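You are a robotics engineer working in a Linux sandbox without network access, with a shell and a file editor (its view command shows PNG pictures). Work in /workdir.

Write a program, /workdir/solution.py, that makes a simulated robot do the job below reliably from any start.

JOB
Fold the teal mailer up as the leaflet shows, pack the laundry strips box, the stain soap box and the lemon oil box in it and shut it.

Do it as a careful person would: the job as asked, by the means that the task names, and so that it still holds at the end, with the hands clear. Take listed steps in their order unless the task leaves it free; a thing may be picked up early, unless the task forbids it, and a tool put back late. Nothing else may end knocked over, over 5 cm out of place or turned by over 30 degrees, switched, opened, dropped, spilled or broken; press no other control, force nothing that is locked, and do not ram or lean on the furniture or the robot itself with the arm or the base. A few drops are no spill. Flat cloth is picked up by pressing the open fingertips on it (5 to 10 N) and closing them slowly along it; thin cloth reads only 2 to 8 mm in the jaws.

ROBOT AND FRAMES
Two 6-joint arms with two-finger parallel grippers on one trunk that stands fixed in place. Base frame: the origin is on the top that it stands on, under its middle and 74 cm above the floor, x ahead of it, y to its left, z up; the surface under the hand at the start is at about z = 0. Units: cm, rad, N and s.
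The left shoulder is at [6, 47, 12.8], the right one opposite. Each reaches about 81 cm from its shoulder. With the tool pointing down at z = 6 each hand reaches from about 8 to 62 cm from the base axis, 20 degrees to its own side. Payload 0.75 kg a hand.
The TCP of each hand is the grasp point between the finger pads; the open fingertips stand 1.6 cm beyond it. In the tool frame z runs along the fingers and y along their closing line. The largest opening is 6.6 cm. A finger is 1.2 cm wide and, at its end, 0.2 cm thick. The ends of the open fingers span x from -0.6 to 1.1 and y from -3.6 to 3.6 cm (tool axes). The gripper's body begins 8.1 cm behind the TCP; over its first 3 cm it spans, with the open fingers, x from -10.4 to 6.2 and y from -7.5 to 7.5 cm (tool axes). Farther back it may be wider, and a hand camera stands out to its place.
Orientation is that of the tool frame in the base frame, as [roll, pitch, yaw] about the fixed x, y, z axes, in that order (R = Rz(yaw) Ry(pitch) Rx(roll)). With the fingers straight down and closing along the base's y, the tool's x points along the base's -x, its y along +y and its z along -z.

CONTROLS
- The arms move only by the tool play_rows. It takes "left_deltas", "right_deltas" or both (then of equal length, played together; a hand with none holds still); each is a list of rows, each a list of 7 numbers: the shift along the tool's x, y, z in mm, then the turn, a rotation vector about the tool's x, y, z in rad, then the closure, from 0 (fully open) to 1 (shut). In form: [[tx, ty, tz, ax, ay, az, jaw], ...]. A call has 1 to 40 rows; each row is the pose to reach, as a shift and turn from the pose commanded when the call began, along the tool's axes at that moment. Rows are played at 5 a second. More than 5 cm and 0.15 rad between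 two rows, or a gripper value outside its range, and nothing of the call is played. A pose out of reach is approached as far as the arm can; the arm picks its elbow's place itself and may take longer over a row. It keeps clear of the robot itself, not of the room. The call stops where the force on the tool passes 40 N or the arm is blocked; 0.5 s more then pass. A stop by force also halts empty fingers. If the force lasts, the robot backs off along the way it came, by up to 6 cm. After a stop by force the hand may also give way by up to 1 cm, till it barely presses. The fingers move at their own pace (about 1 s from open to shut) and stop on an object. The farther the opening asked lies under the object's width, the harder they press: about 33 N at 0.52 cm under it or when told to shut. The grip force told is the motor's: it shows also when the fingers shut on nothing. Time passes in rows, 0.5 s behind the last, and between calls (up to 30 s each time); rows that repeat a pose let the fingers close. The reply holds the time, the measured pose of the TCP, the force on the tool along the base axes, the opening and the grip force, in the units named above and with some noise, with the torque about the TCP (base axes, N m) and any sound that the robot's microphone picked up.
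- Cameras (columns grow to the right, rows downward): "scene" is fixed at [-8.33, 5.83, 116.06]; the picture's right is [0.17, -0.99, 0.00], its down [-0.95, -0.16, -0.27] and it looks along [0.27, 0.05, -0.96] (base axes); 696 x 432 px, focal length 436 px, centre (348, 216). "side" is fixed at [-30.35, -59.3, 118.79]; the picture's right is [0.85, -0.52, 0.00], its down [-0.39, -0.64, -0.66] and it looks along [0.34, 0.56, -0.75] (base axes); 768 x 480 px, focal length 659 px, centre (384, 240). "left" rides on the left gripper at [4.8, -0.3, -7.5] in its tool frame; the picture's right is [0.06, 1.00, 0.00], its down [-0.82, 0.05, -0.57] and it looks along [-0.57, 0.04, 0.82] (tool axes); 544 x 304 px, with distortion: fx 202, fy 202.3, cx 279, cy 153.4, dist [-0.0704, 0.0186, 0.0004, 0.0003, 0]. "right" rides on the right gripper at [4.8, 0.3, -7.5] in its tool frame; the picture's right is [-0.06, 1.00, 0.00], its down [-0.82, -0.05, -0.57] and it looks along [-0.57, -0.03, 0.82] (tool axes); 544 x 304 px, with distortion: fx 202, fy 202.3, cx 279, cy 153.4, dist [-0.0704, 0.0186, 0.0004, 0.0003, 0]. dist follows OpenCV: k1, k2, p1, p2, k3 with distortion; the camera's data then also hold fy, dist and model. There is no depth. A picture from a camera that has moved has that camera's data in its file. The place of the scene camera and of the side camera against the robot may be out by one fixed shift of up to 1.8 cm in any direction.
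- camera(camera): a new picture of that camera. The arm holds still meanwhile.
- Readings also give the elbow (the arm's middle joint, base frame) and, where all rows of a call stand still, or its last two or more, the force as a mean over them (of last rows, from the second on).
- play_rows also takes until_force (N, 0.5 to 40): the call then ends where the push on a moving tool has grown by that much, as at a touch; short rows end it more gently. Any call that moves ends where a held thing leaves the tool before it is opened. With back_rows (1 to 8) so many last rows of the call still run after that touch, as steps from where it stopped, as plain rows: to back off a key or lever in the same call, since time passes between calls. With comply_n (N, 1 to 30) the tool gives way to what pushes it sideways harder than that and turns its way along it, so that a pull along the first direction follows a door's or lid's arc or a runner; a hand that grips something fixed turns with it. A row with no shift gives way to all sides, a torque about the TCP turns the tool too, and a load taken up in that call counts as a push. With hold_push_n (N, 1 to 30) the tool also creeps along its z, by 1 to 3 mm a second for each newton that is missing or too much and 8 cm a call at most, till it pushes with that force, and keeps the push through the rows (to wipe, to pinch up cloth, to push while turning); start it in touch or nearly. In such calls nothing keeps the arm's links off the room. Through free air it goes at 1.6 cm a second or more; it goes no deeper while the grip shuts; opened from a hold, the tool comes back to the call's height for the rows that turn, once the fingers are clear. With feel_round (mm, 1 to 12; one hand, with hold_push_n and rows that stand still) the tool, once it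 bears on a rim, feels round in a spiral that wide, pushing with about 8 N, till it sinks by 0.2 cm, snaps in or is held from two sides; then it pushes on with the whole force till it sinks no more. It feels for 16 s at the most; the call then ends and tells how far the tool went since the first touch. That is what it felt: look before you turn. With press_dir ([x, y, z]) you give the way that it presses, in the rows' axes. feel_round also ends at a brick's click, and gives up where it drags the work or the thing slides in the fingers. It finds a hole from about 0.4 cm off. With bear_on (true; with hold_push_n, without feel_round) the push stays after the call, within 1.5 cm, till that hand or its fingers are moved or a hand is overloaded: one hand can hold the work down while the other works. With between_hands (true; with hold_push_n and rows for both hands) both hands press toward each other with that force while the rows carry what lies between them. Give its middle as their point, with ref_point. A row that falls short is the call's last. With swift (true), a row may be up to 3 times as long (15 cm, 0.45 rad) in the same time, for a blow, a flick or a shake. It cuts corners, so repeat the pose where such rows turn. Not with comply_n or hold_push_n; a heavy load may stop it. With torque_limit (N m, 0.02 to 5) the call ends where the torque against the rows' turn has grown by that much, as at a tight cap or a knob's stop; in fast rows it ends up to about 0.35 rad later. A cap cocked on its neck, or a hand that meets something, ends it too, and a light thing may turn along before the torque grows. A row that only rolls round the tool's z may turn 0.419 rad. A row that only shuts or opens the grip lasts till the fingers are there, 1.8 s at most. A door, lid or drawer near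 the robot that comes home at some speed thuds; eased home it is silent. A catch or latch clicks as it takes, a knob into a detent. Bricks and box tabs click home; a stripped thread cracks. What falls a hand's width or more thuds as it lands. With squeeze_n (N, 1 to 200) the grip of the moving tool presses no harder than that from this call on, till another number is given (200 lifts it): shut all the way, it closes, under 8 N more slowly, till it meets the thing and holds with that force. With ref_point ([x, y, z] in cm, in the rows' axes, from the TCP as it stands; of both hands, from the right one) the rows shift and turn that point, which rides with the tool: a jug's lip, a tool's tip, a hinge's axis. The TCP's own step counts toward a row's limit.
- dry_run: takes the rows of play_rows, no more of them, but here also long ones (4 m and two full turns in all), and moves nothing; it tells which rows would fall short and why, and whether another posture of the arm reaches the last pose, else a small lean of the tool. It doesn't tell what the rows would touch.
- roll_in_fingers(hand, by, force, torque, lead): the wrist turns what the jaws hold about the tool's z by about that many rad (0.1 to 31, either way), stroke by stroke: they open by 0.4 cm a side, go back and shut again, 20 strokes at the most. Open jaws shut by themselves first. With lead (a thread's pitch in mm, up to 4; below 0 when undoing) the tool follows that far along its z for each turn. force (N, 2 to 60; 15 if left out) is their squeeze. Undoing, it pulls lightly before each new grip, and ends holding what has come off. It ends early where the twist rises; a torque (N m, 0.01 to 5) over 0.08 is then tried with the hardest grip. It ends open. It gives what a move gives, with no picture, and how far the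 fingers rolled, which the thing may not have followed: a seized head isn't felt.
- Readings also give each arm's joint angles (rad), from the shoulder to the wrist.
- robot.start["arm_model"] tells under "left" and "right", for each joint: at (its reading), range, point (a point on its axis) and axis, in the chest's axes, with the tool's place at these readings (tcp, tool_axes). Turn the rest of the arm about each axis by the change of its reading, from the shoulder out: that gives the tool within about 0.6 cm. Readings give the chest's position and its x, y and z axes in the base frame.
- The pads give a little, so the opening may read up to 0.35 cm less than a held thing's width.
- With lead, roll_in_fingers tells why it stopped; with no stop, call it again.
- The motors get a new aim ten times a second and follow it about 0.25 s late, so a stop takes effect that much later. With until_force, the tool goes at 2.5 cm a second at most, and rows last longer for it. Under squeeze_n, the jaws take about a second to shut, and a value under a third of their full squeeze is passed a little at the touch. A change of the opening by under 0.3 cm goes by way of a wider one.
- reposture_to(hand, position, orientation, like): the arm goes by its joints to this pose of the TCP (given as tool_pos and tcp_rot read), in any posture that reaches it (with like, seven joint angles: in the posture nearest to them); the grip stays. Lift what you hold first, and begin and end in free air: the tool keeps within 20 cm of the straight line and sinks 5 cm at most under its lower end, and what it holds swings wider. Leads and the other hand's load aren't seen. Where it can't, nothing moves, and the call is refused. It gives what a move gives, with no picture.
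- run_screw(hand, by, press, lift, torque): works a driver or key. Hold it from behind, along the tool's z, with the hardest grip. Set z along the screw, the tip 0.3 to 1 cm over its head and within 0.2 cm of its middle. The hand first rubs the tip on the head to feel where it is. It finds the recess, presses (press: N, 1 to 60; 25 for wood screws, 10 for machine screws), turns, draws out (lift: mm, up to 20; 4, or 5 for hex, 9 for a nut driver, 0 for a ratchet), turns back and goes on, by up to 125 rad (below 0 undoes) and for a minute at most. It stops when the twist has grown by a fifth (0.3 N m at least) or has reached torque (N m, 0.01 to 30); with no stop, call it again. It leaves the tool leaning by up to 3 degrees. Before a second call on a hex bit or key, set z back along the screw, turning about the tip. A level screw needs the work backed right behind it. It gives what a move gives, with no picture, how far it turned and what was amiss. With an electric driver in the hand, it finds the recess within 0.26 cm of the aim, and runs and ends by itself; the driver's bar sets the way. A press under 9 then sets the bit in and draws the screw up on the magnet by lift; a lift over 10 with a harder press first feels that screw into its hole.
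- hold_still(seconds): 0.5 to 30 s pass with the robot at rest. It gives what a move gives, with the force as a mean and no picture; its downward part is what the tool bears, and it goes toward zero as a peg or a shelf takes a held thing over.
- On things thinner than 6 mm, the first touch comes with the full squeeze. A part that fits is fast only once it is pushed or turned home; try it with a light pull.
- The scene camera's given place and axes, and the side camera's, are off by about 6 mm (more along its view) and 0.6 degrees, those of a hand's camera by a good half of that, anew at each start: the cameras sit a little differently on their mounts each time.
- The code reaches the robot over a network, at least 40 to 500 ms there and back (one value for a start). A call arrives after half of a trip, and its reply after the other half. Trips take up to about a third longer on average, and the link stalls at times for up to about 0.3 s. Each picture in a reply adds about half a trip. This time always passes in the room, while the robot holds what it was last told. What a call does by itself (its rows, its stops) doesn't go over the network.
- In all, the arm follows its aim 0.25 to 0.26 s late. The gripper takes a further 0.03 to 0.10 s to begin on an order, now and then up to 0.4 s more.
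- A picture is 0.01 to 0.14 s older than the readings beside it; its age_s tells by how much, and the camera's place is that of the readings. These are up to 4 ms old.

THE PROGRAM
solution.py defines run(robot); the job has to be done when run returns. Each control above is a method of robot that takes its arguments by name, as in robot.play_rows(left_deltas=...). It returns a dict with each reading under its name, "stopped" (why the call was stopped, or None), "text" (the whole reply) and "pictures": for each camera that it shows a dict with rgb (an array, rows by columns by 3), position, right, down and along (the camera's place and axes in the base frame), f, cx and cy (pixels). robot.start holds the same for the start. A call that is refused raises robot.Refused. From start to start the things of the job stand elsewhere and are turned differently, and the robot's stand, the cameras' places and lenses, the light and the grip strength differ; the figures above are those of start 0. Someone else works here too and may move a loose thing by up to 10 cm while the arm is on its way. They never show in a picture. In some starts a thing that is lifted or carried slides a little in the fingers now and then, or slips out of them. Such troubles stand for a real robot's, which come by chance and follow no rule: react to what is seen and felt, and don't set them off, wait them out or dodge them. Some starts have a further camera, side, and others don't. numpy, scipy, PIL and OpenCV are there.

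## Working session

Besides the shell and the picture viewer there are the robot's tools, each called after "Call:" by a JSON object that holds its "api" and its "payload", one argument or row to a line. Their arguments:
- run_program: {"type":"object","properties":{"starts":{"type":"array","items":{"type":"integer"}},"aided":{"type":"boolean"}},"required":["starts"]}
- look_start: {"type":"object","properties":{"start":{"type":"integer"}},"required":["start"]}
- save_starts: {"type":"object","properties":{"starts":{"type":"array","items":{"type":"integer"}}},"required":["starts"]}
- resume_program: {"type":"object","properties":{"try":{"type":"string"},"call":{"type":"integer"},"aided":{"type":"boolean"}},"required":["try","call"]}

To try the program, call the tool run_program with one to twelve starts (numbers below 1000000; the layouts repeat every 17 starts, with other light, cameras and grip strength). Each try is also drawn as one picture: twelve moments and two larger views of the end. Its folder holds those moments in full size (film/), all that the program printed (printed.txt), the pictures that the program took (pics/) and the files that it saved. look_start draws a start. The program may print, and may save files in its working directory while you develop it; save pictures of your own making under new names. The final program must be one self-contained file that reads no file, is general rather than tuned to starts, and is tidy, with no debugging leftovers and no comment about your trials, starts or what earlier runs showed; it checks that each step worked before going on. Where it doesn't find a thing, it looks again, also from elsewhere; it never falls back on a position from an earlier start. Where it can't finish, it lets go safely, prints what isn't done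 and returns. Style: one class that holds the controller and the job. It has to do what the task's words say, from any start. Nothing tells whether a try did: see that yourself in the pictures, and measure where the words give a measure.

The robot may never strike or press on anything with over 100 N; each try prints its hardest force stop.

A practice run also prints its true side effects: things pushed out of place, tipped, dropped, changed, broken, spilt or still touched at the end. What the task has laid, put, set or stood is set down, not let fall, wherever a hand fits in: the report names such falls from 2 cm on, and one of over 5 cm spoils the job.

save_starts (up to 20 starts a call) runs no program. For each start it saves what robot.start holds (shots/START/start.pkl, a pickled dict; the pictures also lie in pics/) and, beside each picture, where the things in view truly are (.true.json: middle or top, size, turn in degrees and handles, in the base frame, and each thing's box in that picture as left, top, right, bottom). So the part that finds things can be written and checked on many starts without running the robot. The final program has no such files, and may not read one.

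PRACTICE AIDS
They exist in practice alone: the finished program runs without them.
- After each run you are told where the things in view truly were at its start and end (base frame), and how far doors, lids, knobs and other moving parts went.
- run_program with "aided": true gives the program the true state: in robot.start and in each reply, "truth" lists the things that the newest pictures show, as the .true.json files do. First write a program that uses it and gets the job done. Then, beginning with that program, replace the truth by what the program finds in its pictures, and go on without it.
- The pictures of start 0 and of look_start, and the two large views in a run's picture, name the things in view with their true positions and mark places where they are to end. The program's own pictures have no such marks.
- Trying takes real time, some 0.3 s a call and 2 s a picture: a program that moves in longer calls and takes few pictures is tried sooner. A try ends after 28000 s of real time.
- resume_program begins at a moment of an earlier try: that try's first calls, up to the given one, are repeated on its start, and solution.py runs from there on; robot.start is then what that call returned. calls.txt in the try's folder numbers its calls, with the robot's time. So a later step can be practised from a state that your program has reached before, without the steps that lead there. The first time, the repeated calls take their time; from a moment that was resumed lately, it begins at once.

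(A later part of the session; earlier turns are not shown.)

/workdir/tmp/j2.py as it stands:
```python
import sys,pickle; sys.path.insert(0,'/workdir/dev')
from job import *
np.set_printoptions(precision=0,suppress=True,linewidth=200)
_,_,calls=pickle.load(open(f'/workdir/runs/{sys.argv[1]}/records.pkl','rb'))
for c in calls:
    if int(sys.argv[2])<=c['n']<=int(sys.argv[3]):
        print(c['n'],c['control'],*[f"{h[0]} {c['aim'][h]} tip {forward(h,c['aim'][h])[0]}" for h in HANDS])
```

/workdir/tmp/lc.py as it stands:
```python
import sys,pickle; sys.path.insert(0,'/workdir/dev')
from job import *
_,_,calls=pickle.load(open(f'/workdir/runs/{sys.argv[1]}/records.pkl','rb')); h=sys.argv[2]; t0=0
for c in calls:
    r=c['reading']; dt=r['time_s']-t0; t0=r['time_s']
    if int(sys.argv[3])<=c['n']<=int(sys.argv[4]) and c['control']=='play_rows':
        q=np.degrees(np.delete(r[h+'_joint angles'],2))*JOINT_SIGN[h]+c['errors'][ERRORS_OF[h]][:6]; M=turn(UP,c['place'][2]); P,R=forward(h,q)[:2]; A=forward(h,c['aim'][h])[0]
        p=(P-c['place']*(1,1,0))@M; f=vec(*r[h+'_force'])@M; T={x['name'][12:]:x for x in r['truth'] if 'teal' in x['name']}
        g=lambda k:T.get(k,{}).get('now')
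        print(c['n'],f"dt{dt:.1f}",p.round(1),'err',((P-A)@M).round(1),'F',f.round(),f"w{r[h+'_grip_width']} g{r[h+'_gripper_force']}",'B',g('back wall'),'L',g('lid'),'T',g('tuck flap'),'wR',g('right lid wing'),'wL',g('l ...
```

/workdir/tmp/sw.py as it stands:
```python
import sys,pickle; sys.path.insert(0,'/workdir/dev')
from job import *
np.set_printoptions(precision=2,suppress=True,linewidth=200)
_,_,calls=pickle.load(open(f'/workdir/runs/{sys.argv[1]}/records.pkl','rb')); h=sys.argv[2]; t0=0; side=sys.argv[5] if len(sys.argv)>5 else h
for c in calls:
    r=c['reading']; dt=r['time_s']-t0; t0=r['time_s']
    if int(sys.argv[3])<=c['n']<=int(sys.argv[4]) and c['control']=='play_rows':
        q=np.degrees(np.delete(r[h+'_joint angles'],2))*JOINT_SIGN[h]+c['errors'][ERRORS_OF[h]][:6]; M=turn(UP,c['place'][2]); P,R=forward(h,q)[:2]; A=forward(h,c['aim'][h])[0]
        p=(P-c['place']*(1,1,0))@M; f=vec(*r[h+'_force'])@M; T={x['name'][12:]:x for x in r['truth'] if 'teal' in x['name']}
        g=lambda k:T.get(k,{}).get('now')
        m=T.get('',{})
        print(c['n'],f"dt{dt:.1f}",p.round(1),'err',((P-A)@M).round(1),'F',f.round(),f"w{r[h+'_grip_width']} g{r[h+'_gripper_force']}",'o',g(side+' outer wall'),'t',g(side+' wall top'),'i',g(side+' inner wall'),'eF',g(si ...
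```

```bash
cd /workdir; awk '$1<=118' runs/088_start46/log.txt | cut -c1-200 | head -30; echo; awk '$1>=684' runs/088_start47/log.txt | cut -c1-200; python tmp/lc.py 088_start47 right 700 781 | cut -c1-200; python tmp/lc.py 088_start47 left 700 781 | cut -c1-200 | head -5
```

```text
0 == 0 find the blank and pull it into the open  cpu 0
30 calib 1081 0.23 1.4,24.3,-72 off -0.6,0.3,-0 
30   plan [ 23.5   10.   -71.88] c1.0 left#6/8 m1.9 r1.0
35  glance 1.4,24.3,-72 off -0.6,0.3,-0 
37   STOP play_rows stopped in row 5 (left hand): the force on the tool passed its limit at 40 N (the readings are from after the  []
37 Starting the step afresh: stopped in row 5 (left hand): the force on the tool passed its limit at 40 N (the readings are from after the stop); the commanded pose is now the measured one
45 look 1.3,24.2,-72 off -0.5,0.3,-0 
45   plan [ 23.5   10.   -71.93] c1.0 left#6/8 m1.9 r1.0
45   plan [ 23.5   10.   -71.93] c1.0 left#6/8 m1.9 r1.0
51  glance 1.4,24.2,-72 off -0.6,0.3,-0 
53   STOP play_rows stopped in row 5 (left hand): the force on the tool passed its limit at 43 N (the readings are from after the  []
53 Starting the step afresh: stopped in row 5 (left hand): the force on the tool passed its limit at 43 N (the readings are from after the stop); the commanded pose is now the measured one
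61 look 1.3,24.2,-72 off -0.5,0.3,-0 
61   plan [ 23.5   10.   -71.94] c1.0 left#6/8 m1.9 r1.0
61   plan [ 23.5   10.   -71.94] c1.0 left#6/8 m1.9 r1.0
67  glance 1.4,24.2,-72 off -0.6,0.3,-0 
71    hold l [-6.   2.   0.3] [-0.39 -0.32 -0.87] w 0.0 F [-1. -0.  3.]
80 look 19.2,12.0,-73 off -0.6,0.2,0 
80    slid [  1.32  24.2  -71.94] -> [ 19.17  11.99 -73.33] for [ 23.5   10.   -71.94]
80   plan stay c0.9 left#6/8 m1.9 r1.1
85 look 19.1,12.0,-73 off -0.5,0.2,0 
85   plan stay c0.9 left#6/8 m1.9 r1.1
96   tight transit left -1.4
114 calib 1916 0.25 18.9,12.0,-74 off -0.3,0.2,1 
118 look 18.9,11.9,-74 off -0.3,0.3,1 
118 == 1 lift the front wall off the table  cpu 17
118   plan stay c0.9 left#6/8 m1.9 r1.0

684 look 34.1,-4.9,-89 off -0.2,0.4,-0 wL=93/93
684 == 16 shut the lid  cpu 120
684   plan [  33.5   -5.  -120. ] c1.0 right#0/8 m3.0 r2.0
689  glance 33.8,-4.8,-89 off 0.1,0.3,-0 
692    hold r [9.95 0.5  4.2 ] [ 0.    0.71 -0.71] w 0.83 F [-3. -2.  3.]
703 look 33.5,-4.9,-119 off -0.3,0.1,-1 
703    slid [ 34.11  -4.9  -88.96] -> [  33.5    -4.85 -119.44] for [  33.5   -5.  -120. ]
703   plan stay c1.0 right#0/8 m3.0 r2.0
709  glance 33.3,-5.2,-120 off -0.1,0.4,-0 
721 look 33.6,-5.0,-119 off -0.4,0.1,0 Lid=83/95 Tk=90/85
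721   plan stay c1.0 right#0/8 m3.0 r2.7
725  glance 33.6,-5.0,-119 off -0.4,0.1,0 Lid=82/95 Tk=97/85
736 look 33.7,-4.8,-119 off -0.4,0.0,0 Lid=83/95
736   plan stay c1.0 right#0/8 m3.0 r2.7
740  glance 33.6,-4.9,-119 off -0.3,0.1,0 Lid=83/95 Tk=97/85
751 look 33.6,-4.8,-119 off -0.3,0.1,-0 Lid=83/95 Tk=92/85
751   plan stay c1.0 right#0/8 m3.0 r2.7
755  glance 33.6,-4.9,-119 off -0.3,0.2,-0 Lid=83/95 Tk=92/85
766 look 33.6,-4.7,-118 off -0.4,0.1,0 Lid=83/95 Tk=92/85
766   plan stay c1.0 right#0/8 m3.0 r2.7
770  glance 33.5,-4.8,-118 off -0.3,0.2,0 Lid=83/95 Tk=92/85
781 look 33.6,-4.6,-118 off -0.4,0.0,0 
781 The mailer is folded, packed and shut.
781 cpu 144 peak 478 MB
700 dt1.9 [12.3 -6.5 22.3] err [-0.  -0.1 -0.2] F [ 0. -0.  0.] w6.61 g0.2 B None L 2.8 T 66.0 wR 93.2 wL 92.9 F 86.9 [33.2, -4.8, 0.2] -120.0 0
710 dt10.2 [-0.3 -3.2  9.9] err [-0.3  0.6  3.1] F [ 0. -0.  1.] w6.54 g0.3 B 87.4 L 74.0 T 97.3 wR 93.2 wL 92.9 F 86.9 [33.4, -4.8, 0.2] -119.0 0
711 dt2.8 [-0.3 -3.7  7.4] err [-0.3  0.1  0.6] F [-1. -0.  8.] w6.54 g0.1 B 87.4 L 94.7 T 84.6 wR 93.2 wL 92.9 F 86.9 [33.3, -4.9, 0.2] -119.0 0
712 dt1.3 [-0.2 -3.7  7.2] err [-0.2  0.5  0.4] F [ 1.  1. 18.] w6.55 g0.3 B 87.4 L 94.7 T 84.6 wR 93.2 wL 92.9 F 86.9 [33.3, -4.9, 0.2] -119.0 0
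714 dt2.0 [-0.1 -4.1  8.7] err [-0.1  0.  -0. ] F [ 0.  0. -1.] w6.52 g0.0 B None L 94.7 T 84.6 wR 93.2 wL 92.9 F 86.9 [33.2, -4.9, 0.2] -119.0 0
716 dt1.6 [ 2.4 -4.8 16.9] err [-0.2  0.1  0.1] F [-1.  0. -3.] w6.52 g0.1 B 87.4 L 94.7 T 84.6 wR 93.2 wL None F 86.9 [33.2, -4.9, 0.2] -119.0 0
726 dt5.0 [-0.2 -3.8  7.2] err [-0.2 -0.   0.5] F [ 2. -0.  7.] w6.52 g0.6 B 87.4 L 94.7 T 84.6 wR 93.2 wL 92.9 F 86.9 [33.3, -4.8, 0.2] -119.0 0
727 dt1.2 [-0.2 -3.8  7.3] err [-0.2  0.4  0.5] F [ 2.  1. 19.] w6.54 g1.6 B 87.4 L 94.7 T 84.6 wR 93.2 wL 92.9 F 86.9 [33.3, -4.8, 0.2] -119.0 0
729 dt2.0 [-0.  -4.1  8.8] err [-0.   0.1  0. ] F [-0. -1. -4.] w6.53 g0.0 B 87.4 L 94.7 T 84.6 wR 93.2 wL 92.9 F 86.9 [33.3, -4.8, 0.2] -119.0 0
731 dt1.6 [ 2.7 -4.7 16.7] err [-0.1  0.  -0. ] F [-1.  0. -2.] w6.53 g0.0 B 87.4 L 94.7 T 84.6 wR 93.2 wL None F 86.9 [33.3, -4.8, 0.2] -119.0 0
741 dt5.0 [-0.1 -3.8  7.3] err [-0.1 -0.   0.5] F [-1. -0.  8.] w6.53 g0.0 B 87.4 L 94.7 T 84.6 wR 93.2 wL 92.9 F 86.9 [33.4, -4.7, 0.2] -119.0 0
742 dt1.3 [-0.2 -3.7  7.3] err [-0.2  0.5  0.5] F [ 0.  1. 18.] w6.53 g0.1 B 87.4 L 94.7 T 84.6 wR 93.1 wL 92.9 F 86.9 [33.4, -4.7, 0.2] -119.0 0
744 dt2.1 [-0.  -4.2  8.6] err [-0.  -0.  -0.1] F [-0.  0. -2.] w6.58 g0.1 B 87.4 L 94.7 T 84.6 wR 93.1 wL 92.8 F 86.8 [33.3, -4.7, 0.2] -119.0 0
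746 dt1.8 [ 2.7 -4.9 16.8] err [ 0.1 -0.   0.1] F [-3.  1. -1.] w6.58 g0.0 B 87.4 L 94.7 T 84.6 wR 93.1 wL None F 86.8 [33.3, -4.7, 0.2] -119.0 0
756 dt4.8 [-0.2 -3.7  7.3] err [-0.2  0.1  0.5] F [ 2. -0.  8.] w6.58 g0.1 B 87.4 L 94.7 T 84.6 wR 93.1 wL 92.8 F 86.8 [33.3, -4.6, 0.2] -119.0 0
757 dt1.2 [-0.2 -3.7  7.2] err [-0.2  0.4  0.5] F [ 1.  1. 19.] w6.58 g0.1 B 87.4 L 94.7 T 84.6 wR 93.1 wL 92.8 F 86.7 [33.3, -4.6, 0.2] -119.0 0
759 dt2.1 [-0.1 -4.1  8.8] err [-0.1  0.1  0. ] F [-1. -0. -3.] w6.52 g0.0 B 87.4 L 94.7 T 84.6 wR 93.1 wL 92.8 F 86.6 [33.2, -4.6, 0.2] -118.0 0
761 dt1.6 [ 2.6 -4.8 16.8] err [-0.1  0.   0. ] F [-1.  0. -2.] w6.52 g0.1 B 87.4 L 94.7 T 84.6 wR 93.1 wL None F 86.6 [33.2, -4.6, 0.2] -118.0 0
771 dt4.8 [-0.1 -3.8  7.4] err [-0.1 -0.   0.6] F [ 2. -0.  8.] w6.52 g0.1 B 87.4 L 94.7 T 84.6 wR 93.1 wL 92.8 F 86.6 [33.3, -4.6, 0.2] -118.0 0
772 dt1.2 [-0.1 -3.8  7.2] err [-0.1  0.4  0.5] F [ 1.  1. 19.] w6.57 g0.6 B 87.4 L 94.7 T 84.5 wR 93.1 wL 92.8 F 86.6 [33.3, -4.6, 0.2] -118.0 0
774 dt2.0 [-0.1 -4.1  8.8] err [-0.1  0.1  0. ] F [-1. -0. -2.] w6.53 g0.1 B 87.4 L 94.7 T 84.6 wR 93.1 wL 92.8 F 86.6 [33.2, -4.6, 0.2] -118.0 0
776 dt1.7 [ 2.6 -4.7 16.8] err [-0.1  0.1  0. ] F [ 0. -1. -1.] w6.53 g0.0 B 87.4 L 94.7 T 84.6 wR 93.1 wL None F 86.6 [33.2, -4.6, 0.2] -118.0 0
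700 dt1.9 [ -7.1 -11.5  22.5] err [0.1 0.1 0. ] F [-1.  0.  0.] w6.57 g0.1 B None L 2.8 T 66.0 wR 93.2 wL 92.9 F 86.9 [33.2, -4.8, 0.2] -120.0 0
710 dt10.2 [-13.7 -12.4  28.3] err [-0.   0.   0.5] F [ 1.  0. -0.] w6.57 g0.1 B 87.4 L 74.0 T 97.3 wR 93.2 wL 92.9 F 86.9 [33.4, -4.8, 0.2] -119.0 0
711 dt2.8 [-13.7 -12.4  28.3] err [-0.   0.1  0.5] F [-0.  1.  0.] w6.57 g0.1 B 87.4 L 94.7 T 84.6 wR 93.2 wL 92.9 F 86.9 [33.3, -4.9, 0.2] -119.0 0
712 dt1.3 [-13.7 -12.4  28.3] err [-0.   0.1  0.5] F [0. 1. 1.] w6.57 g0.0 B 87.4 L 94.7 T 84.6 wR 93.2 wL 92.9 F 86.9 [33.3, -4.9, 0.2] -119.0 0
714 dt2.0 [-13.8 -12.5  28.5] err [-0.  -0.   0.7] F [1. 0. 1.] w6.57 g0.2 B None L 94.7 T 84.6 wR 93.2 wL 92.9 F 86.9 [33.2, -4.9, 0.2] -119.0 0
```

```bash
cd /workdir; for s in 40 41 42 43 44 36 46; do echo "--- $s"; sed -n '/== 14/,$p' runs/088_start$s/log.txt | grep -v "glance\|hold \|slid\|plan \[" | cut -c1-150; done
```

```text
--- 40
751 == 14 fold the right wing  cpu 118
769 look 46.1,-7.4,-105 off -0.4,-0.3,-0 
769   plan stay c1.0 right#0/1 m1.2 r1.0 left#0/6 m1.9 r1.9
799 look 45.6,-7.3,-109 off -0.2,-0.4,-0 wR=9/13
799   plan stay c1.0 right#0/1 m1.1 r1.1 left#1/6 m1.5 r1.5
829 look 45.7,-7.4,-108 off -0.1,-0.3,-1 wR=95/92
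829 == 15 fold the left wing  cpu 130
849 look 45.7,-2.6,-76 off -0.1,-0.3,0 
849   plan stay c1.0 left#0/1 m1.1 r1.1 right#1/6 m1.2 r1.1
878 look 45.9,-2.6,-76 off -0.1,-0.2,-0 wL=92/92
878 == 16 shut the lid  cpu 135
898 look 40.8,-2.3,-45 off -0.1,-0.4,-1 
898   plan stay c1.0 left#6/8 m2.9 r1.2
917 look 40.8,-2.3,-46 off -0.2,-0.4,0 Lid=90/91 Tk=90/88
917 The mailer is folded, packed and shut.
917 cpu 142 peak 376 MB
--- 41
587 == 14 fold the right wing  cpu 92
605 look 35.9,-10.1,-105 off -0.4,-0.2,-0 
605   plan stay c1.0 right#0/1 m1.1 r1.1 left#2/6 m1.1 r1.1
635 look 35.7,-10.0,-105 off -0.3,-0.3,-0 wR=92/93
635 == 15 fold the left wing  cpu 97
653 look 33.5,-7.2,-87 off -0.3,-0.3,-0 
653   plan stay c1.0 left#0/1 m1.1 r1.1 right#1/6 m1.1 r1.1
679 look 30.6,-8.8,-53 off -0.7,-0.3,-1 B=92/91 wL=13/14
679   plan stay c0.6 left#0/1 m1.2 r0.7 right#3/6 m0.6 r0.6
715 look 30.9,-9.0,-54 off -0.8,-0.2,-0 wL=93/93
715 == 16 shut the lid  cpu 108
734 look 29.0,-7.7,-60 off -0.7,-0.2,0 
734   plan stay c1.0 left#6/8 m2.9 r1.5
753 look 28.9,-7.9,-60 off -0.7,-0.2,-1 Lid=92/91 Tk=88/89
753 The mailer is folded, packed and shut.
753 cpu 115 peak 379 MB
--- 42
582 == 14 fold the right wing  cpu 100
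601 look 38.5,-7.0,-105 off -0.7,-0.6,-1 
601   plan stay c1.0 right#0/1 m1.1 r1.1 left#0/6 m1.8 r1.8
629 look 38.5,-7.1,-106 off -0.7,-0.6,-1 wR=92/93
629 == 15 fold the left wing  cpu 108
648 look 33.4,-7.4,-90 off -0.5,-0.5,-1 
648   plan stay c1.0 left#0/1 m1.1 r1.1 right#1/6 m1.3 r1.3
677 look 33.5,-6.8,-90 off -0.5,-0.5,-0 wL=96/95
677 == 16 shut the lid  cpu 113
696 look 33.4,-7.1,-120 off -0.7,-0.5,-0 
696   plan stay c1.0 right#0/8 m3.0 r2.1
717 look 32.6,-6.4,-120 off -0.7,-0.5,0 Lid=92/75 Tk=88/100
717   plan stay c1.0 right#0/8 m3.0 r2.6
732 look 32.6,-6.4,-120 off -0.6,-0.4,-1 Lid=92/91 Tk=88/89
732 The mailer is folded, packed and shut.
732 cpu 124 peak 367 MB
--- 43
592 == 14 fold the right wing  cpu 106
614 look 38.3,-7.0,-105 off -0.9,-0.5,-0 
614   plan stay c1.0 right#0/1 m1.1 r1.1 left#0/6 m1.8 r1.8
643 look 38.1,-6.7,-108 off -0.9,-0.6,-0 Lid=6/8 wR=11/14
643   plan stay c1.0 right#0/1 m1.1 r1.1 left#0/6 m1.3 r1.3
675 look 38.5,-6.7,-107 off -1.0,-0.5,-1 wR=91/92
675 == 15 fold the left wing  cpu 117
696 look 35.9,-7.5,-91 off -0.8,-0.5,-0 
696   plan stay c0.9 left#0/1 m1.2 r0.9 right#4/6 m1.2 r1.1
725 look 35.1,-7.3,-86 off -0.7,-0.5,-0 wL=10/11
725   plan stay c0.9 left#0/1 m1.2 r1.2 right#4/6 m0.9 r0.9
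758 look 35.5,-7.0,-86 off -0.9,-0.5,-0 wL=95/92
758 == 16 shut the lid  cpu 125
778 look 33.6,-7.5,-105 off -0.9,-0.4,-1 
778   plan stay c1.0 right#0/8 m2.9 r1.0
797 look 33.0,-7.4,-105 off -0.9,-0.5,-1 Lid=92/91 Tk=88/89
797 The mailer is folded, packed and shut.
797 cpu 133 peak 502 MB
--- 44
548 == 14 fold the right wing  cpu 87
566 look 43.4,-7.2,-104 off -0.1,-0.2,-1 
566   plan stay c1.0 right#0/1 m1.1 r1.1 left#0/6 m2.0 r2.0
597 look 43.6,-7.7,-104 off 0.0,-0.2,-1 wR=94/92
597 == 15 fold the left wing  cpu 92
616 look 43.4,-12.4,-75 off 0.2,-0.2,-1 
616   plan stay c1.0 left#0/1 m1.1 r1.1 right#3/6 m1.0 r1.0
645 look 43.1,-12.7,-73 off 0.2,-0.1,-0 Lid=13/5 wL=15/11
645   plan stay c0.6 left#0/1 m1.0 r0.6 right#5/6 m0.6 r0.6
679 look 43.2,-12.9,-73 off 0.3,-0.1,-0 wL=91/92
679 == 16 shut the lid  cpu 102
698 look 41.3,-5.8,-55 off 0.2,-0.2,-0 
718 look 40.9,-2.5,-45 off 0.2,-0.1,-1 
718   plan stay c1.0 left#6/8 m3.0 r1.2
738 look 41.1,-2.4,-46 off 0.2,-0.1,-0 Lid=87/91 Tk=92/88
738 The mailer is folded, packed and shut.
738 cpu 111 peak 358 MB
--- 36
601 == 14 fold the right wing  cpu 90
620 look 33.4,0.1,-90 off 0.4,-0.4,-1 
620   plan stay c1.0 right#0/1 m1.1 r1.1 left#0/6 m1.9 r1.9
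648 look 33.4,0.4,-90 off 0.4,-0.4,-1 wR=92/92
648 == 15 fold the left wing  cpu 95
648   plan stay c1.0 left#0/1 m1.0 r1.0 right#3/6 m1.0 r1.0
676 look 33.4,0.2,-90 off 0.4,-0.4,-1 wL=97/95
676 == 16 shut the lid  cpu 99
695 look 33.5,0.1,-120 off 0.3,-0.4,-0 
695   plan stay c1.0 right#0/8 m3.0 r1.5
712 look 33.0,0.7,-120 off 0.1,-0.4,-1 B=90/88 Lid=86/94 Tk=86/85
712 The mailer is folded, packed and shut.
712 cpu 106 peak 374 MB
--- 46
637 == 14 fold the right wing  cpu 113
655 look 33.4,-7.2,-91 off -0.4,0.2,1 
655   plan stay c1.0 right#0/1 m1.1 r1.0 left#0/6 m1.8 r1.8
683 look 33.3,-6.8,-91 off -0.3,0.2,1 Tk=56/66 wR=93/93
683 == 15 fold the left wing  cpu 120
683   plan stay c1.0 left#0/1 m1.0 r1.0 right#1/6 m1.4 r1.4
710 look 33.4,-6.1,-91 off -0.2,0.2,-0 Tk=56/66 wL=95/92
710 == 16 shut the lid  cpu 124
729 look 33.4,-4.8,-121 off -0.3,0.3,1 
729   plan stay c1.0 right#0/8 m3.0 r2.1
747 look 32.9,-4.5,-121 off -0.3,0.3,1 Lid=92/94 Tk=88/85
747 The mailer is folded, packed and shut.
747 cpu 131 peak 370 MB
```

```bash
cd /workdir; python tmp/sw.py 088_start46 left 30 80 | cut -c1-120; python tmp/j2.py 088_start46 31 40;  python tmp/j2.py 088_start46 62 72; ls runs/088_start46/film; for a in "088_start40 right 776 790" "088_start41 left 660 672" "088_start43 right 621 634" "088_start43 left 703 716" "088_start44 left 623 636" "088_start44 right 573 588"; do echo $a; python tmp/lc.py $a | cut -c1-170; done
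```

```text
32 dt2.0 [-2.1  5.2  9.8] err [ 0.   0.1 -0.2] F [ 2. -1.  2.] w0.0 g20.7 o 0.0 t 0.0 i None eF None eB 0.0 F 0.0 B -0.0
36 dt3.2 [-5.9  2.   1.3] err [ 0.1  0.  -0. ] F [0. 1. 2.] w0.0 g20.6 o 0.0 t 0.0 i 0.0 eF -0.0 eB 0.0 F 0.0 B -0.0 [0.
37 dt2.2 [-5.9  2.   0.8] err [ 0.1 -0.   0.7] F [ 1. -1.  3.] w0.0 g0.5 o 0.0 t 0.0 i 0.0 eF 0.0 eB 0.0 F 0.1 B 0.0 [0.
39 dt1.7 [-2.9  4.6  8.1] err [-0.   0.1 -0.1] F [-0. -1. -2.] w0.0 g0.1 o 0.0 t 0.0 i None eF 0.0 eB 0.0 F 0.1 B 0.0 [0
41 dt1.8 [-10.2  23.3  21.1] err [0.  0.  0.1] F [0. 2. 0.] w6.58 g0.0 o None t None i None eF None eB 0.0 F 0.1 B 0.0 [
48 dt1.8 [-2.1  5.2  9.9] err [-0.   0.  -0.1] F [ 2. -1.  2.] w0.0 g23.7 o 0.0 t 0.0 i None eF 0.0 eB None F 0.1 B 0.0 
52 dt3.1 [-6.   2.1  1.3] err [-0.   0.1 -0. ] F [ 1. -0.  1.] w0.0 g23.6 o 0.0 t 0.0 i 0.0 eF 0.0 eB 0.0 F 0.1 B 0.0 [0
53 dt2.0 [-5.8  1.9  0.8] err [ 0.2 -0.1  0.7] F [ 0. -1.  2.] w0.03 g0.6 o 0.0 t 0.0 i 0.0 eF 0.0 eB 0.0 F 0.1 B 0.0 [0
55 dt1.7 [-3.   4.5  8.1] err [-0.2 -0.  -0.1] F [ 1.  0. -2.] w0.0 g0.1 o 0.0 t 0.0 i 0.0 eF 0.0 eB 0.0 F 0.1 B 0.0 [0.
57 dt1.9 [-10.2  23.3  21.1] err [ 0.  -0.   0.1] F [ 1.  2. -2.] w6.59 g0.0 o None t None i None eF None eB 0.0 F None 
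64 dt1.9 [-2.2  5.2  9.9] err [-0.1  0.  -0.1] F [0. 0. 1.] w0.0 g23.4 o 0.0 t 0.0 i None eF 0.0 eB None F 0.1 B 0.0 [0.
68 dt3.0 [-5.9  1.9  1.5] err [ 0.1 -0.1  0.2] F [ 1. -0.  1.] w0.0 g23.2 o 0.0 t 0.0 i 0.0 eF 0.0 eB 0.0 F 0.1 B 0.0 [0
69 dt1.7 [-5.8  1.9  0.7] err [ 0.2 -0.1  0.6] F [-1.  8. 37.] w0.0 g23.6 o 0.0 t 0.0 i -0.0 eF 0.0 eB 0.0 F 0.1 B 0.0 [
70 dt0.8 [-5.8  1.9  0.8] err [ 0.2 -0.1  0.5] F [ 1.  4. 22.] w0.0 g23.9 o 0.0 t 0.0 i -0.0 eF 0.0 eB 0.0 F 0.1 B 0.0 [
71 dt1.2 [-5.8  1.9  0.8] err [ 0.2 -0.1  0. ] F [-0. -1.  3.] w0.0 g24.2 o 0.0 t 0.0 i -0.0 eF 0.0 eB 0.0 F 0.1 B 0.0 [
72 dt5.7 [14.4 18.   0.9] err [-0.  -0.6  0.1] F [-9. -5. 19.] w0.0 g23.5 o 0.1 t 0.0 i 0.0 eF 0.0 eB 0.0 F 0.1 B 0.0 [1
73 dt0.8 [-6.   1.4  0.8] err [-0.   0.1  0.1] F [6. 2. 2.] w0.0 g23.9 o 0.1 t 0.0 i 0.0 eF 0.0 eB 0.0 F 0.1 B 0.0 [18.6
74 dt1.7 [-3.   3.7  8.1] err [-0.1 -0.2 -0.1] F [-5. -1. -0.] w0.0 g23.5 o 0.1 t 0.0 i None eF None eB 0.0 F 0.1 B 0.0 
76 dt1.9 [-13.5   7.4  19.1] err [ 0.  -0.  -0.1] F [3. 2. 1.] w6.6 g0.1 o 0.1 t 0.0 i 0.0 eF 0.0 eB 0.0 F 0.1 B 0.0 [18
31 reposture_to l [-71. -11. 130. -18.  85. 141.] tip [ 6. 28. 10.] r [ 87.  35.  45.   6.  81. -18.] tip [ 7. 12. 19.]
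32 play_rows l [-71. -11. 130. -18.  85. 141.] tip [ 6. 28. 10.] r [ 87.  35.  45.   6.  81. -18.] tip [ 7. 12. 19.]
36 play_rows l [-79.  -4. 145. -24.  63. 142.] tip [ 1. 31.  1.] r [ 87.  35.  45.   6.  81. -18.] tip [ 7. 12. 19.]
37 play_rows l [-79.  -2. 146. -24.  61. 144.] tip [ 1. 31.  0.] r [ 87.  35.  45.   6.  81. -18.] tip [ 7. 12. 19.]
38 reposture_to l [-78.  -4. 145. -24.  62. 143.] tip [ 1. 30.  1.] r [ 87.  35.  45.   6.  81. -18.] tip [ 7. 12. 19.]
39 play_rows l [-72. -10. 134. -19.  81. 141.] tip [ 5. 28.  8.] r [ 87.  35.  45.   6.  81. -18.] tip [ 7. 12. 19.]
40 reposture_to l [  5. -26. 121. -20. 108. 138.] tip [20. 41. 21.] r [ 87.  35.  45.   6.  81. -18.] tip [ 7. 12. 19.]
62 reposture_to l [  5. -26. 121. -20. 108. 137.] tip [20. 41. 21.] r [ 84.  25.  51.   7.  86. -20.] tip [ 9.  7. 25.]
63 reposture_to l [-71. -11. 130. -18.  85. 141.] tip [ 6. 28. 10.] r [ 84.  25.  51.   7.  86. -20.] tip [ 9.  7. 25.]
64 play_rows l [-71. -11. 130. -18.  85. 141.] tip [ 6. 28. 10.] r [ 84.  25.  51.   7.  86. -20.] tip [ 9.  7. 25.]
68 play_rows l [-79.  -4. 145. -24.  63. 143.] tip [ 1. 31.  1.] r [ 84.  25.  51.   7.  86. -20.] tip [ 9.  7. 25.]
69 play_rows l [-79.  -2. 146. -24.  61. 144.] tip [ 1. 31.  0.] r [ 84.  25.  51.   7.  86. -20.] tip [ 9.  7. 25.]
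70 play_rows l [-79.  -2. 145. -24.  61. 144.] tip [ 1. 31.  0.] r [ 84.  25.  51.   7.  86. -20.] tip [ 9.  7. 25.]
71 play_rows l [-79.  -3. 145. -24.  62. 143.] tip [ 1. 31.  1.] r [ 84.  25.  51.   7.  86. -20.] tip [ 9.  7. 25.]
72 play_rows l [-54.  30.  93. -10.  85. 156.] tip [24. 16.  1.] r [ 84.  25.  51.   7.  86. -20.] tip [ 9.  7. 25.]
00_0s.png
01_142s.png
02_323s.png
03_579s.png
04_675s.png
05_808s.png
06_866s.png
07_919s.png
08_983s.png
09_1052s.png
10_1107s.png
11_1163s.png
088_start40 right 776 790
776 dt1.9 [18.1 12.5 15. ] err [-0.1 -0.  -0.5] F [ 2. -5.  1.] w0.01 g17.7 B None L 1.2 T 66.7 wR 0.1 wL 0.0 F 85.8 [45.7, -7.7, 0.2] -105.0 0
780 dt3.0 [18.  12.9 14.9] err [-0.1 -0.  -0.5] F [ 1. -5.  1.] w0.01 g18.1 B 86.1 L 1.2 T None wR 0.1 wL 0.0 F 85.8 [45.7, -7.7, 0.2] -105.0 0
781 dt1.5 [18.  12.9 15. ] err [-0.1 -0.1 -0.5] F [ 1. -3.  1.] w0.01 g18.8 B 86.1 L 1.2 T None wR 0.1 wL 0.0 F 85.8 [45.7, -7.7, 0.2] -105.0 0
782 dt0.9 [18.  12.9 15. ] err [-0.1 -0.1 -0.5] F [ 1. -4. -0.] w0.01 g17.9 B 86.1 L 1.2 T None wR 0.1 wL 0.0 F 85.8 [45.7, -7.7, 0.2] -105.0 0
783 dt7.5 [ 6.7  6.8 13.4] err [1.  1.5 0.1] F [ 6. -0.  1.] w2.47 g0.0 B None L 10.9 T None wR 18.9 wL 0.0 F 85.8 [45.1, -7.7, 0.2] -108.0 0
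784 dt2.6 [ 5.7  7.3 13.4] err [0.7 1.  0.1] F [ 6. -2.  3.] w0.38 g0.0 B None L 6.1 T None wR 31.0 wL 0.0 F 85.8 [45.8, -7.6, 0.2] -106.0 0
785 dt1.9 [ 6.3  8.2 13.3] err [1.3 1.9 0.1] F [7. 0. 1.] w6.52 g0.0 B None L 17.0 T None wR 19.8 wL 0.0 F 85.8 [45.2, -7.5, 0.3] -109.0 1
787 dt1.7 [13.7  7.9 16.4] err [-0.1 -0.1 -0.2] F [-3.  4. -1.] w6.6 g0.1 B 91.1 L 4.8 T None wR 13.0 wL 0.0 F 85.8 [45.2, -7.5, 0.2] -109.0 0
789 dt1.0 [13.7  7.8 16.6] err [-0.1 -0.1 -0. ] F [-2.  4. -1.] w6.6 g0.0 B 91.1 L 4.8 T None wR 12.9 wL 0.0 F 85.8 [45.4, -7.7, 0.2] -109.0 0
790 dt1.5 [13.7  7.8 16.5] err [-0.1 -0.2 -0.1] F [-1.  2. -1.] w6.6 g0.1 B 91.1 L 4.8 T None wR 12.9 wL 0.0 F 85.8 [45.4, -7.7, 0.2] -109.0 0
088_start41 left 660 672
662 dt3.9 [-17.9  13.   15.7] err [-0.1  0.2  0. ] F [-1. -0.  1.] w0.02 g23.4 B 84.7 L 4.0 T None wR 92.5 wL -1.0 F 91.1 [34.5, -7.1, 0.2] -84.0 0
663 dt1.6 [-17.9  13.   15.6] err [-0.1  0.2 -0.1] F [-1. -0.  0.] w0.02 g23.5 B 84.7 L 3.9 T None wR 92.4 wL -1.0 F 91.1 [33.9, -6.9, 0.2] -79.0 0
664 dt1.0 [-17.9  13.   15.6] err [-0.1  0.2 -0.1] F [-2. -0.  1.] w0.02 g23.0 B 84.7 L 3.9 T None wR 92.4 wL -1.0 F 91.1 [33.9, -6.9, 0.2] -79.0 0
665 dt7.6 [-7.4  7.6 13.3] err [-1.7  2.8  0.1] F [-15.   0.   4.] w2.44 g0.0 B None L 10.4 T None wR 92.4 wL 21.3 F 91.0 [34.0, -7.0, 0.2] -80.0 0
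666 dt2.2 [-6.1  7.8 13.5] err [-1.1  1.9  0.2] F [-12.  -3.   4.] w0.18 g0.0 B None L 10.4 T None wR 92.4 wL 33.2 F 90.9 [34.7, -7.2, 0.3] -83.0 1
667 dt2.0 [-7.4 10.2 13.4] err [-2.4  4.3  0.2] F [-12.   5.   3.] w6.47 g0.0 B None L 10.8 T None wR 92.4 wL 24.5 F 90.9 [34.4, -7.2, 0.2] -81.0 0
669 dt1.8 [-14.8   9.4  16.5] err [ 0.1  0.  -0.2] F [ 3.  3. -1.] w6.58 g0.0 B 91.1 L 4.5 T None wR 92.4 wL 14.6 F 90.9 [34.4, -7.2, 0.2] -81.0 0
671 dt1.0 [-14.9   9.3  16.5] err [ 0.  -0.1 -0.2] F [ 2.  1. -2.] w6.58 g0.0 B 91.1 L 4.2 T None wR 92.4 wL 14.6 F 90.9 [35.1, -7.0, 0.2] -84.0 1
672 dt1.7 [-14.9   9.2  16.4] err [-0.  -0.1 -0.2] F [ 3.  3. -2.] w6.58 g0.1 B 91.1 L 4.2 T None wR 92.4 wL 15.0 F 90.9 [35.0, -7.0, 0.2] -84.0 0
088_start43 right 621 634
624 dt2.7 [18.1 11.7 15.4] err [-0.1 -0.1 -0.4] F [ 0. -2. -0.] w0.0 g24.7 B 88.8 L 2.6 T None wR -1.3 wL 0.0 F 87.7 [37.4, -7.5, 0.2] -105.0 0
625 dt1.4 [18.1 11.7 15.4] err [-0.1 -0.1 -0.4] F [ 1. -1.  1.] w0.0 g25.1 B 88.8 L 2.6 T None wR -1.3 wL 0.0 F 87.7 [37.4, -7.4, 0.2] -105.0 0
626 dt0.9 [18.1 11.7 15.4] err [-0.1 -0.1 -0.4] F [-0. -2.  0.] w0.0 g24.5 B 88.8 L 2.6 T None wR -1.3 wL 0.0 F 87.7 [37.4, -7.5, 0.2] -105.0 0
627 dt7.5 [ 6.6  6.6 13.4] err [0.9 1.5 0.2] F [10. -0.  3.] w2.47 g0.1 B None L 15.2 T None wR 21.2 wL 0.0 F 87.7 [36.9, -7.4, 0.2] -108.0 0
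628 dt2.1 [ 5.6  7.2 13.4] err [0.6 1.  0.2] F [ 5. -1.  2.] w0.3 g0.2 B None L 10.3 T None wR 33.1 wL 0.0 F 87.7 [37.6, -7.3, 0.2] -105.0 0
629 dt1.8 [ 6.3  8.4 13.5] err [1.3 2.2 0.2] F [8. 2. 1.] w6.49 g0.1 B None L 21.2 T None wR 20.4 wL 0.0 F 87.7 [37.2, -7.2, 0.3] -108.0 1
631 dt1.7 [13.7  7.9 16.6] err [-0.  -0.  -0.1] F [-2.  4. -2.] w6.56 g0.0 B 91.1 L 7.9 T None wR 13.6 wL 0.0 F 87.7 [37.1, -7.2, 0.2] -108.0 0
633 dt0.9 [13.7  7.8 16.5] err [-0.  -0.1 -0.2] F [-2.  3. -3.] w6.56 g0.0 B 91.1 L 7.9 T None wR 13.6 wL 0.0 F 87.7 [37.2, -7.3, 0.2] -108.0 0
634 dt1.5 [13.8  7.8 16.5] err [ 0.  -0.2 -0.2] F [-2.  3. -2.] w6.56 g0.0 B 91.1 L 7.9 T None wR 13.6 wL 0.0 F 87.7 [37.2, -7.3, 0.2] -108.0 0
088_start43 left 703 716
706 dt2.8 [-18.6  11.1  16.3] err [-0.1  0.2 -0. ] F [-2. -7. -1.] w0.0 g23.8 B 90.6 L 5.4 T None wR 92.3 wL 0.0 F 87.6 [35.1, -8.0, 0.2] -91.0 0
707 dt1.5 [-18.6  11.1  16.4] err [-0.1  0.2  0. ] F [-2. -6. -0.] w0.0 g24.0 B 90.6 L 5.4 T None wR 92.3 wL 0.0 F 87.6 [35.1, -7.8, 0.2] -91.0 0
708 dt0.8 [-18.6  11.1  16.4] err [-0.1  0.2  0. ] F [-1. -6. -0.] w0.0 g24.4 B 90.6 L 5.4 T None wR 92.3 wL 0.0 F 87.6 [35.2, -7.8, 0.2] -91.0 0
709 dt7.5 [-7.   6.3 13.2] err [-1.3  1.9  0.1] F [-6. -0.  2.] w2.48 g0.0 B None L 18.2 T None wR 92.2 wL 22.4 F 87.6 [34.8, -7.8, 0.2] -89.0 0
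710 dt2.2 [-6.   6.9 13.3] err [-1.   1.4  0.1] F [-7. -2.  2.] w0.35 g0.2 B None L 13.1 T None wR 92.2 wL 27.7 F 87.6 [35.4, -8.0, 0.2] -91.0 1
711 dt1.8 [-6.7  7.9 13.3] err [-1.7  2.4  0.1] F [-7. -0.  2.] w6.51 g0.0 B None L 20.4 T None wR 92.2 wL 21.0 F 87.6 [34.6, -7.9, 0.2] -88.0 0
713 dt1.7 [-14.3   7.3  16.4] err [-0.1  0.1 -0.1] F [ 2.  4. -1.] w6.59 g0.2 B 91.1 L 8.4 T None wR 92.2 wL 11.0 F 87.6 [34.6, -7.9, 0.2] -88.0 0
715 dt0.8 [-14.3   7.2  16.4] err [-0.2  0.  -0.1] F [ 2.  4. -2.] w6.59 g0.2 B 91.1 L 8.4 T None wR 92.2 wL 11.0 F 87.6 [34.8, -7.8, 0.2] -88.0 0
716 dt1.5 [-14.3   7.2  16.5] err [-0.2 -0.  -0. ] F [ 2.  3. -1.] w6.59 g0.0 B 91.1 L 8.3 T None wR 92.2 wL 11.0 F 87.6 [34.8, -7.7, 0.2] -88.0 0
088_start44 left 623 636
625 dt2.6 [-18.4  12.5  15.5] err [-0.1  0.2 -0. ] F [-1. -1. -0.] w0.0 g23.6 B 87.5 L 1.6 T None wR 92.1 wL 0.0 F 84.6 [43.6, -12.6, 0.2] -76.0 0
626 dt1.4 [-18.4  12.5  15.5] err [-0.1  0.2 -0. ] F [-1. -0.  0.] w0.0 g23.2 B 87.5 L 1.6 T None wR 92.0 wL 0.0 F 84.6 [43.6, -12.5, 0.2] -76.0 0
627 dt0.7 [-18.4  12.5  15.5] err [-0.1  0.2 -0. ] F [-1. -1.  1.] w0.0 g23.7 B 87.5 L 1.6 T None wR 92.0 wL 0.0 F 84.6 [43.6, -12.5, 0.2] -76.0 0
628 dt7.4 [-6.6  7.1 13.3] err [-0.8  2.   0.1] F [-8.  1.  2.] w2.53 g0.1 B None L 13.2 T None wR 91.9 wL 17.4 F 84.6 [43.2, -12.7, 0.2] -73.0 0
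629 dt2.0 [-5.5  7.3 13.5] err [-0.5  1.1  0.2] F [-7. -0.  2.] w0.41 g0.0 B None L 8.9 T 65.6 wR 91.9 wL 28.9 F 84.6 [43.7, -12.9, 0.3] -75.0 1
630 dt1.8 [-6.   8.5 13.5] err [-1.   2.4  0.2] F [-5.  1.  0.] w6.55 g0.1 B None L 17.0 T None wR 92.5 wL 21.2 F 84.6 [43.3, -12.9, 0.3] -73.0 1
632 dt1.7 [-13.5   8.3  16.9] err [0.  0.1 0.1] F [ 3.  2. -2.] w6.59 g0.1 B 91.1 L 5.3 T None wR 92.1 wL 11.2 F 84.6 [43.2, -12.9, 0.2] -73.0 0
634 dt0.8 [-13.6   8.3  16.7] err [-0.  0. -0.] F [ 4.  2. -2.] w6.59 g0.0 B 91.1 L 5.2 T None wR 92.1 wL 11.2 F 84.6 [43.3, -12.9, 0.2] -73.0 0
635 dt1.4 [-13.6   8.3  16.7] err [-0.  0. -0.] F [ 3.  1. -2.] w6.59 g0.0 B 91.1 L 5.2 T None wR 92.1 wL 11.2 F 84.6 [43.3, -12.8, 0.2] -73.0 0
636 dt1.6 [-13.6   8.2  16.8] err [-0.   0.   0.1] F [ 3.  3. -2.] w6.59 g0.1 B None L 5.2 T 65.5 wR 92.1 wL 11.2 F 84.6 [43.3, -12.8, 0.2] -73.0 0
088_start44 right 573 588
573 dt1.8 [18.1 12.8 15.5] err [-0.1  0.1  0. ] F [ 2. -5. -0.] w0.01 g25.7 B 85.1 L 3.1 T 66.9 wR -1.3 wL 0.0 F 84.6 [43.3, -7.4, 0.2] -105.0 0
577 dt2.4 [18.  13.  15.5] err [-0.1  0.2  0.1] F [ 2. -4.  0.] w0.01 g25.6 B 85.1 L 3.1 T None wR -1.3 wL 0.0 F 84.6 [43.3, -7.4, 0.2] -105.0 0
578 dt1.4 [18.  13.  15.5] err [-0.1  0.2  0.1] F [ 2. -5. -0.] w0.01 g25.3 B 85.0 L 3.1 T None wR -1.3 wL 0.0 F 84.6 [43.3, -7.7, 0.2] -105.0 0
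579 dt0.8 [18.  13.  15.5] err [-0.2  0.2  0.1] F [ 1. -4. -1.] w0.01 g26.0 B 85.0 L 3.1 T None wR -1.3 wL 0.0 F 84.6 [43.3, -7.7, 0.2] -105.0 0
580 dt7.4 [ 6.   5.5 13.3] err [0.2 0.3 0.1] F [ 5. -3.  1.] w2.53 g0.6 B None L 1.6 T 66.7 wR 148.4 wL None F 84.6 [43.2, -7.8, 0.3] -106.0 1
581 dt2.0 [ 5.3  6.7 13.4] err [0.3 0.5 0.2] F [ 6. -3.  2.] w0.73 g20.3 B None L 2.4 T 66.6 wR 172.0 wL None F 84.6 [43.5, -7.8, 0.3] -104.0 1
582 dt1.6 [ 5.   6.4 13.3] err [0.  0.1 0. ] F [ 2. -2.  2.] w6.6 g0.3 B None L 1.2 T 66.6 wR 139.3 wL None F 84.6 [43.5, -7.8, 0.2] -104.0 0
584 dt1.6 [12.5  6.5 16.4] err [-0.   0.1 -0.1] F [-1.  5. -2.] w6.59 g0.1 B 87.5 L 1.3 T None wR 92.4 wL 0.0 F 84.6 [43.5, -7.8, 0.2] -104.0 0
586 dt0.8 [12.5  6.4 16.4] err [ 0.   0.  -0.1] F [-2.  4. -2.] w6.59 g0.1 B 87.5 L 1.4 T None wR 92.1 wL 0.0 F 84.6 [43.6, -7.9, 0.2] -105.0 0
587 dt1.4 [12.5  6.4 16.3] err [ 0.  -0.  -0.2] F [-2.  4. -0.] w6.59 g0.1 B 87.5 L 1.5 T None wR 92.1 wL 0.0 F 84.6 [43.6, -7.9, 0.2] -105.0 0
588 dt1.6 [12.5  6.4 16.4] err [ 0.  -0.  -0.1] F [-1.  4. -2.] w6.59 g0.1 B None L 1.5 T None wR 92.1 wL 0.0 F 84.6 [43.6, -7.9, 0.2] -105.0 0
```

```bash
cd /workdir; sed -n '/def viewpoints/,/def park/p' src/c_eyes.py; sed -n '/def track/,/def viewpoints/p' src/c_eyes.py | head -150; sed -n '/def look_again/,/def calibrate/p' src/c_eyes.py
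```

```text
    def viewpoints(self, hand, target, distances=(34, 41), elevations=(40, 50, 62), rolls=(0, -45, 45), coming=()):
        """Reachable, safe postures from which the hand's camera sees the target, and their settings."""
        settings = vec(*product(range(0, 360, 15), elevations, distances, rolls))
        toward = np.array([slope(azimuth, elevation) for azimuth, elevation, _, _ in settings])
        rotations = np.array([tool(-out, -UP) @ turn(UP, roll) @ tool(SIGHT, U).T
                              for out, roll in zip(toward, settings[:, 3])])
        tips = target + toward * settings[:, 2:3] - rotations @ CAMERA_AT
        joints, slack = inverse(hand, tips[:, None], rotations[:, None])
        joints, slack = joints[0, :, 0], slack[0, :, 0]
        gaps = self.clearance(hand, WIDE, coming)(joints)
        worth = np.minimum(slack / 10, gaps / 4)
        good = worth >= min(1, worth.max() - .2)
        return joints[good], settings[good]

    def park(self, hand, coming=()):
    def track(self, views, unsure=()):
        """Updates the model. `unsure` holds lists of options for the hinges that may have moved."""
        names, place, angle = {name for options in unsure for name in options[0]}, self.place, self.angle
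        starts = []
        for span, span_yaw in ((4, 12), (16, 66)):
            self.place = place
            if (self.locate(views, span, span_yaw, names) > .6
                    and all(length((self.place - start) * (1, 1, .25)) > 2.5 for start in starts)):
                starts.append(self.place)
        if not starts:
            self.place = place
            raise InterruptedError('the mailer is not to be seen')
        cards = [self.card()] + [self.card(angles) for options in unsure for angles in options[::5]]
        probes = self.random.choice(np.concatenate(placed(np.concatenate(cards), np.array(starts))), 1000)
        probes += self.random.normal(0, 2.5, probes.shape)
        results = []
        for self.place in starts:
            self.angle = dict(angle)
            for _ in range(2 if unsure else 0):
                for options in unsure:
                    self.angle.update(max(options, key=partial(self.support, views, probes)))
                self.fit(views, (1.2, .7))
            self.fit(views)
            results.append((self.support(views, probes, {}), self.place, self.angle))
        _, self.place, self.angle = max(results, key=lambda result: result[0])

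    @staticmethod
    def between(hinge, low, high):
        """Options for one hinge, in steps that move its far edge by a few pixels."""
        return [{hinge: angle} for angle in np.arange(low, high, 1.5 if hinge in ('back', 'lid') else 3.5)]

    def viewpoints(self, hand, target, distances=(34, 41), elevations=(40, 50, 62), rolls=(0, -45, 45), coming=()):
    def look_again(self, *unsure):
        """Looks after a mishap, from other places too if the mailer doesn't show."""
        for attempt in range(4):
            try:
                if attempt:
                    hand = HANDS[attempt % 2]
                    self.transit(hand, self.random.choice(self.viewpoints(hand, self.place * (1, 1, 0), (45,))[0]))
                    self.track([self.shoot(camera) for camera in ('scene', *HANDS)], unsure)
                return self.look(*unsure)
            except self.snags as snag:
                print(f'Looking again: {snag}')
        raise RuntimeError('the mailer is lost from sight')

    def glance(self):
        """Measures the mailer from where the hands are; it must still be about where it was."""
        before = self.place
        self.track([self.shoot(camera) for camera in ('scene', *HANDS)])
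        if length((self.place - before) * (1, 1, .25)) > 2.5:
            raise InterruptedError('the mailer has moved')

    # ---------------------------------------------------------------- taking stock at the beginning

    def find_blank(self):
        """Finds the flat blank, from other postures of the arms too if they hide it."""
        for swing in (0, 25, -25):
            for hand in HANDS if swing else ():
                self.reposture(hand, self.aim[hand] + vec(swing * np.sign(SHOULDER[hand][1]), -8, 0, 0, 0, 0))
            view, guesses = self.shoot('scene'), []
            for yaw in range(-180, 180, 60):
                self.place = vec(10, 0, yaw)
                self.locate([view], 44, 30)
                guesses.append((self.fit([view], (1.5, .8), loose=False)[0], tuple(self.place)))
            matches, self.place = max(guesses)[0], vec(*max(guesses)[1])
            if matches > 80:
                return view
        raise RuntimeError('the mailer was not found')

    def tour(self, hand, count):
        """Views of the blank from this hand, in postures as unlike as can be, and one with the hand parked."""
        target, views = placed(vec(0, 4, 0)[None], self.place)[0], []
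        joints, _ = self.viewpoints(hand, target, (30, 38), (45, 60, 78), range(-180, 180, 45))
        chosen = [joints[np.argmin(length(joints - self.aim[hand]))]]
        while len(chosen) < count:
            chosen.append(joints[np.argmax(cdist(joints, chosen, w=(4, 2, 2, 1, 2, .3)).min(1))])
        for move in [*(partial(self.transit, hand, posture, WIDE, 4) for posture in sorted(chosen, key=lambda row: row[5])),
                     partial(self.park, hand)]:
            try:
                move()
                views.append(self.shoot(hand))
            except self.snags as snag:
                print(f'Leaving out a view: {snag}')
                self.reposture(hand, self.joints(hand))
        return views + [self.shoot('scene')]

    def calibrate(self, count, reaches):
```

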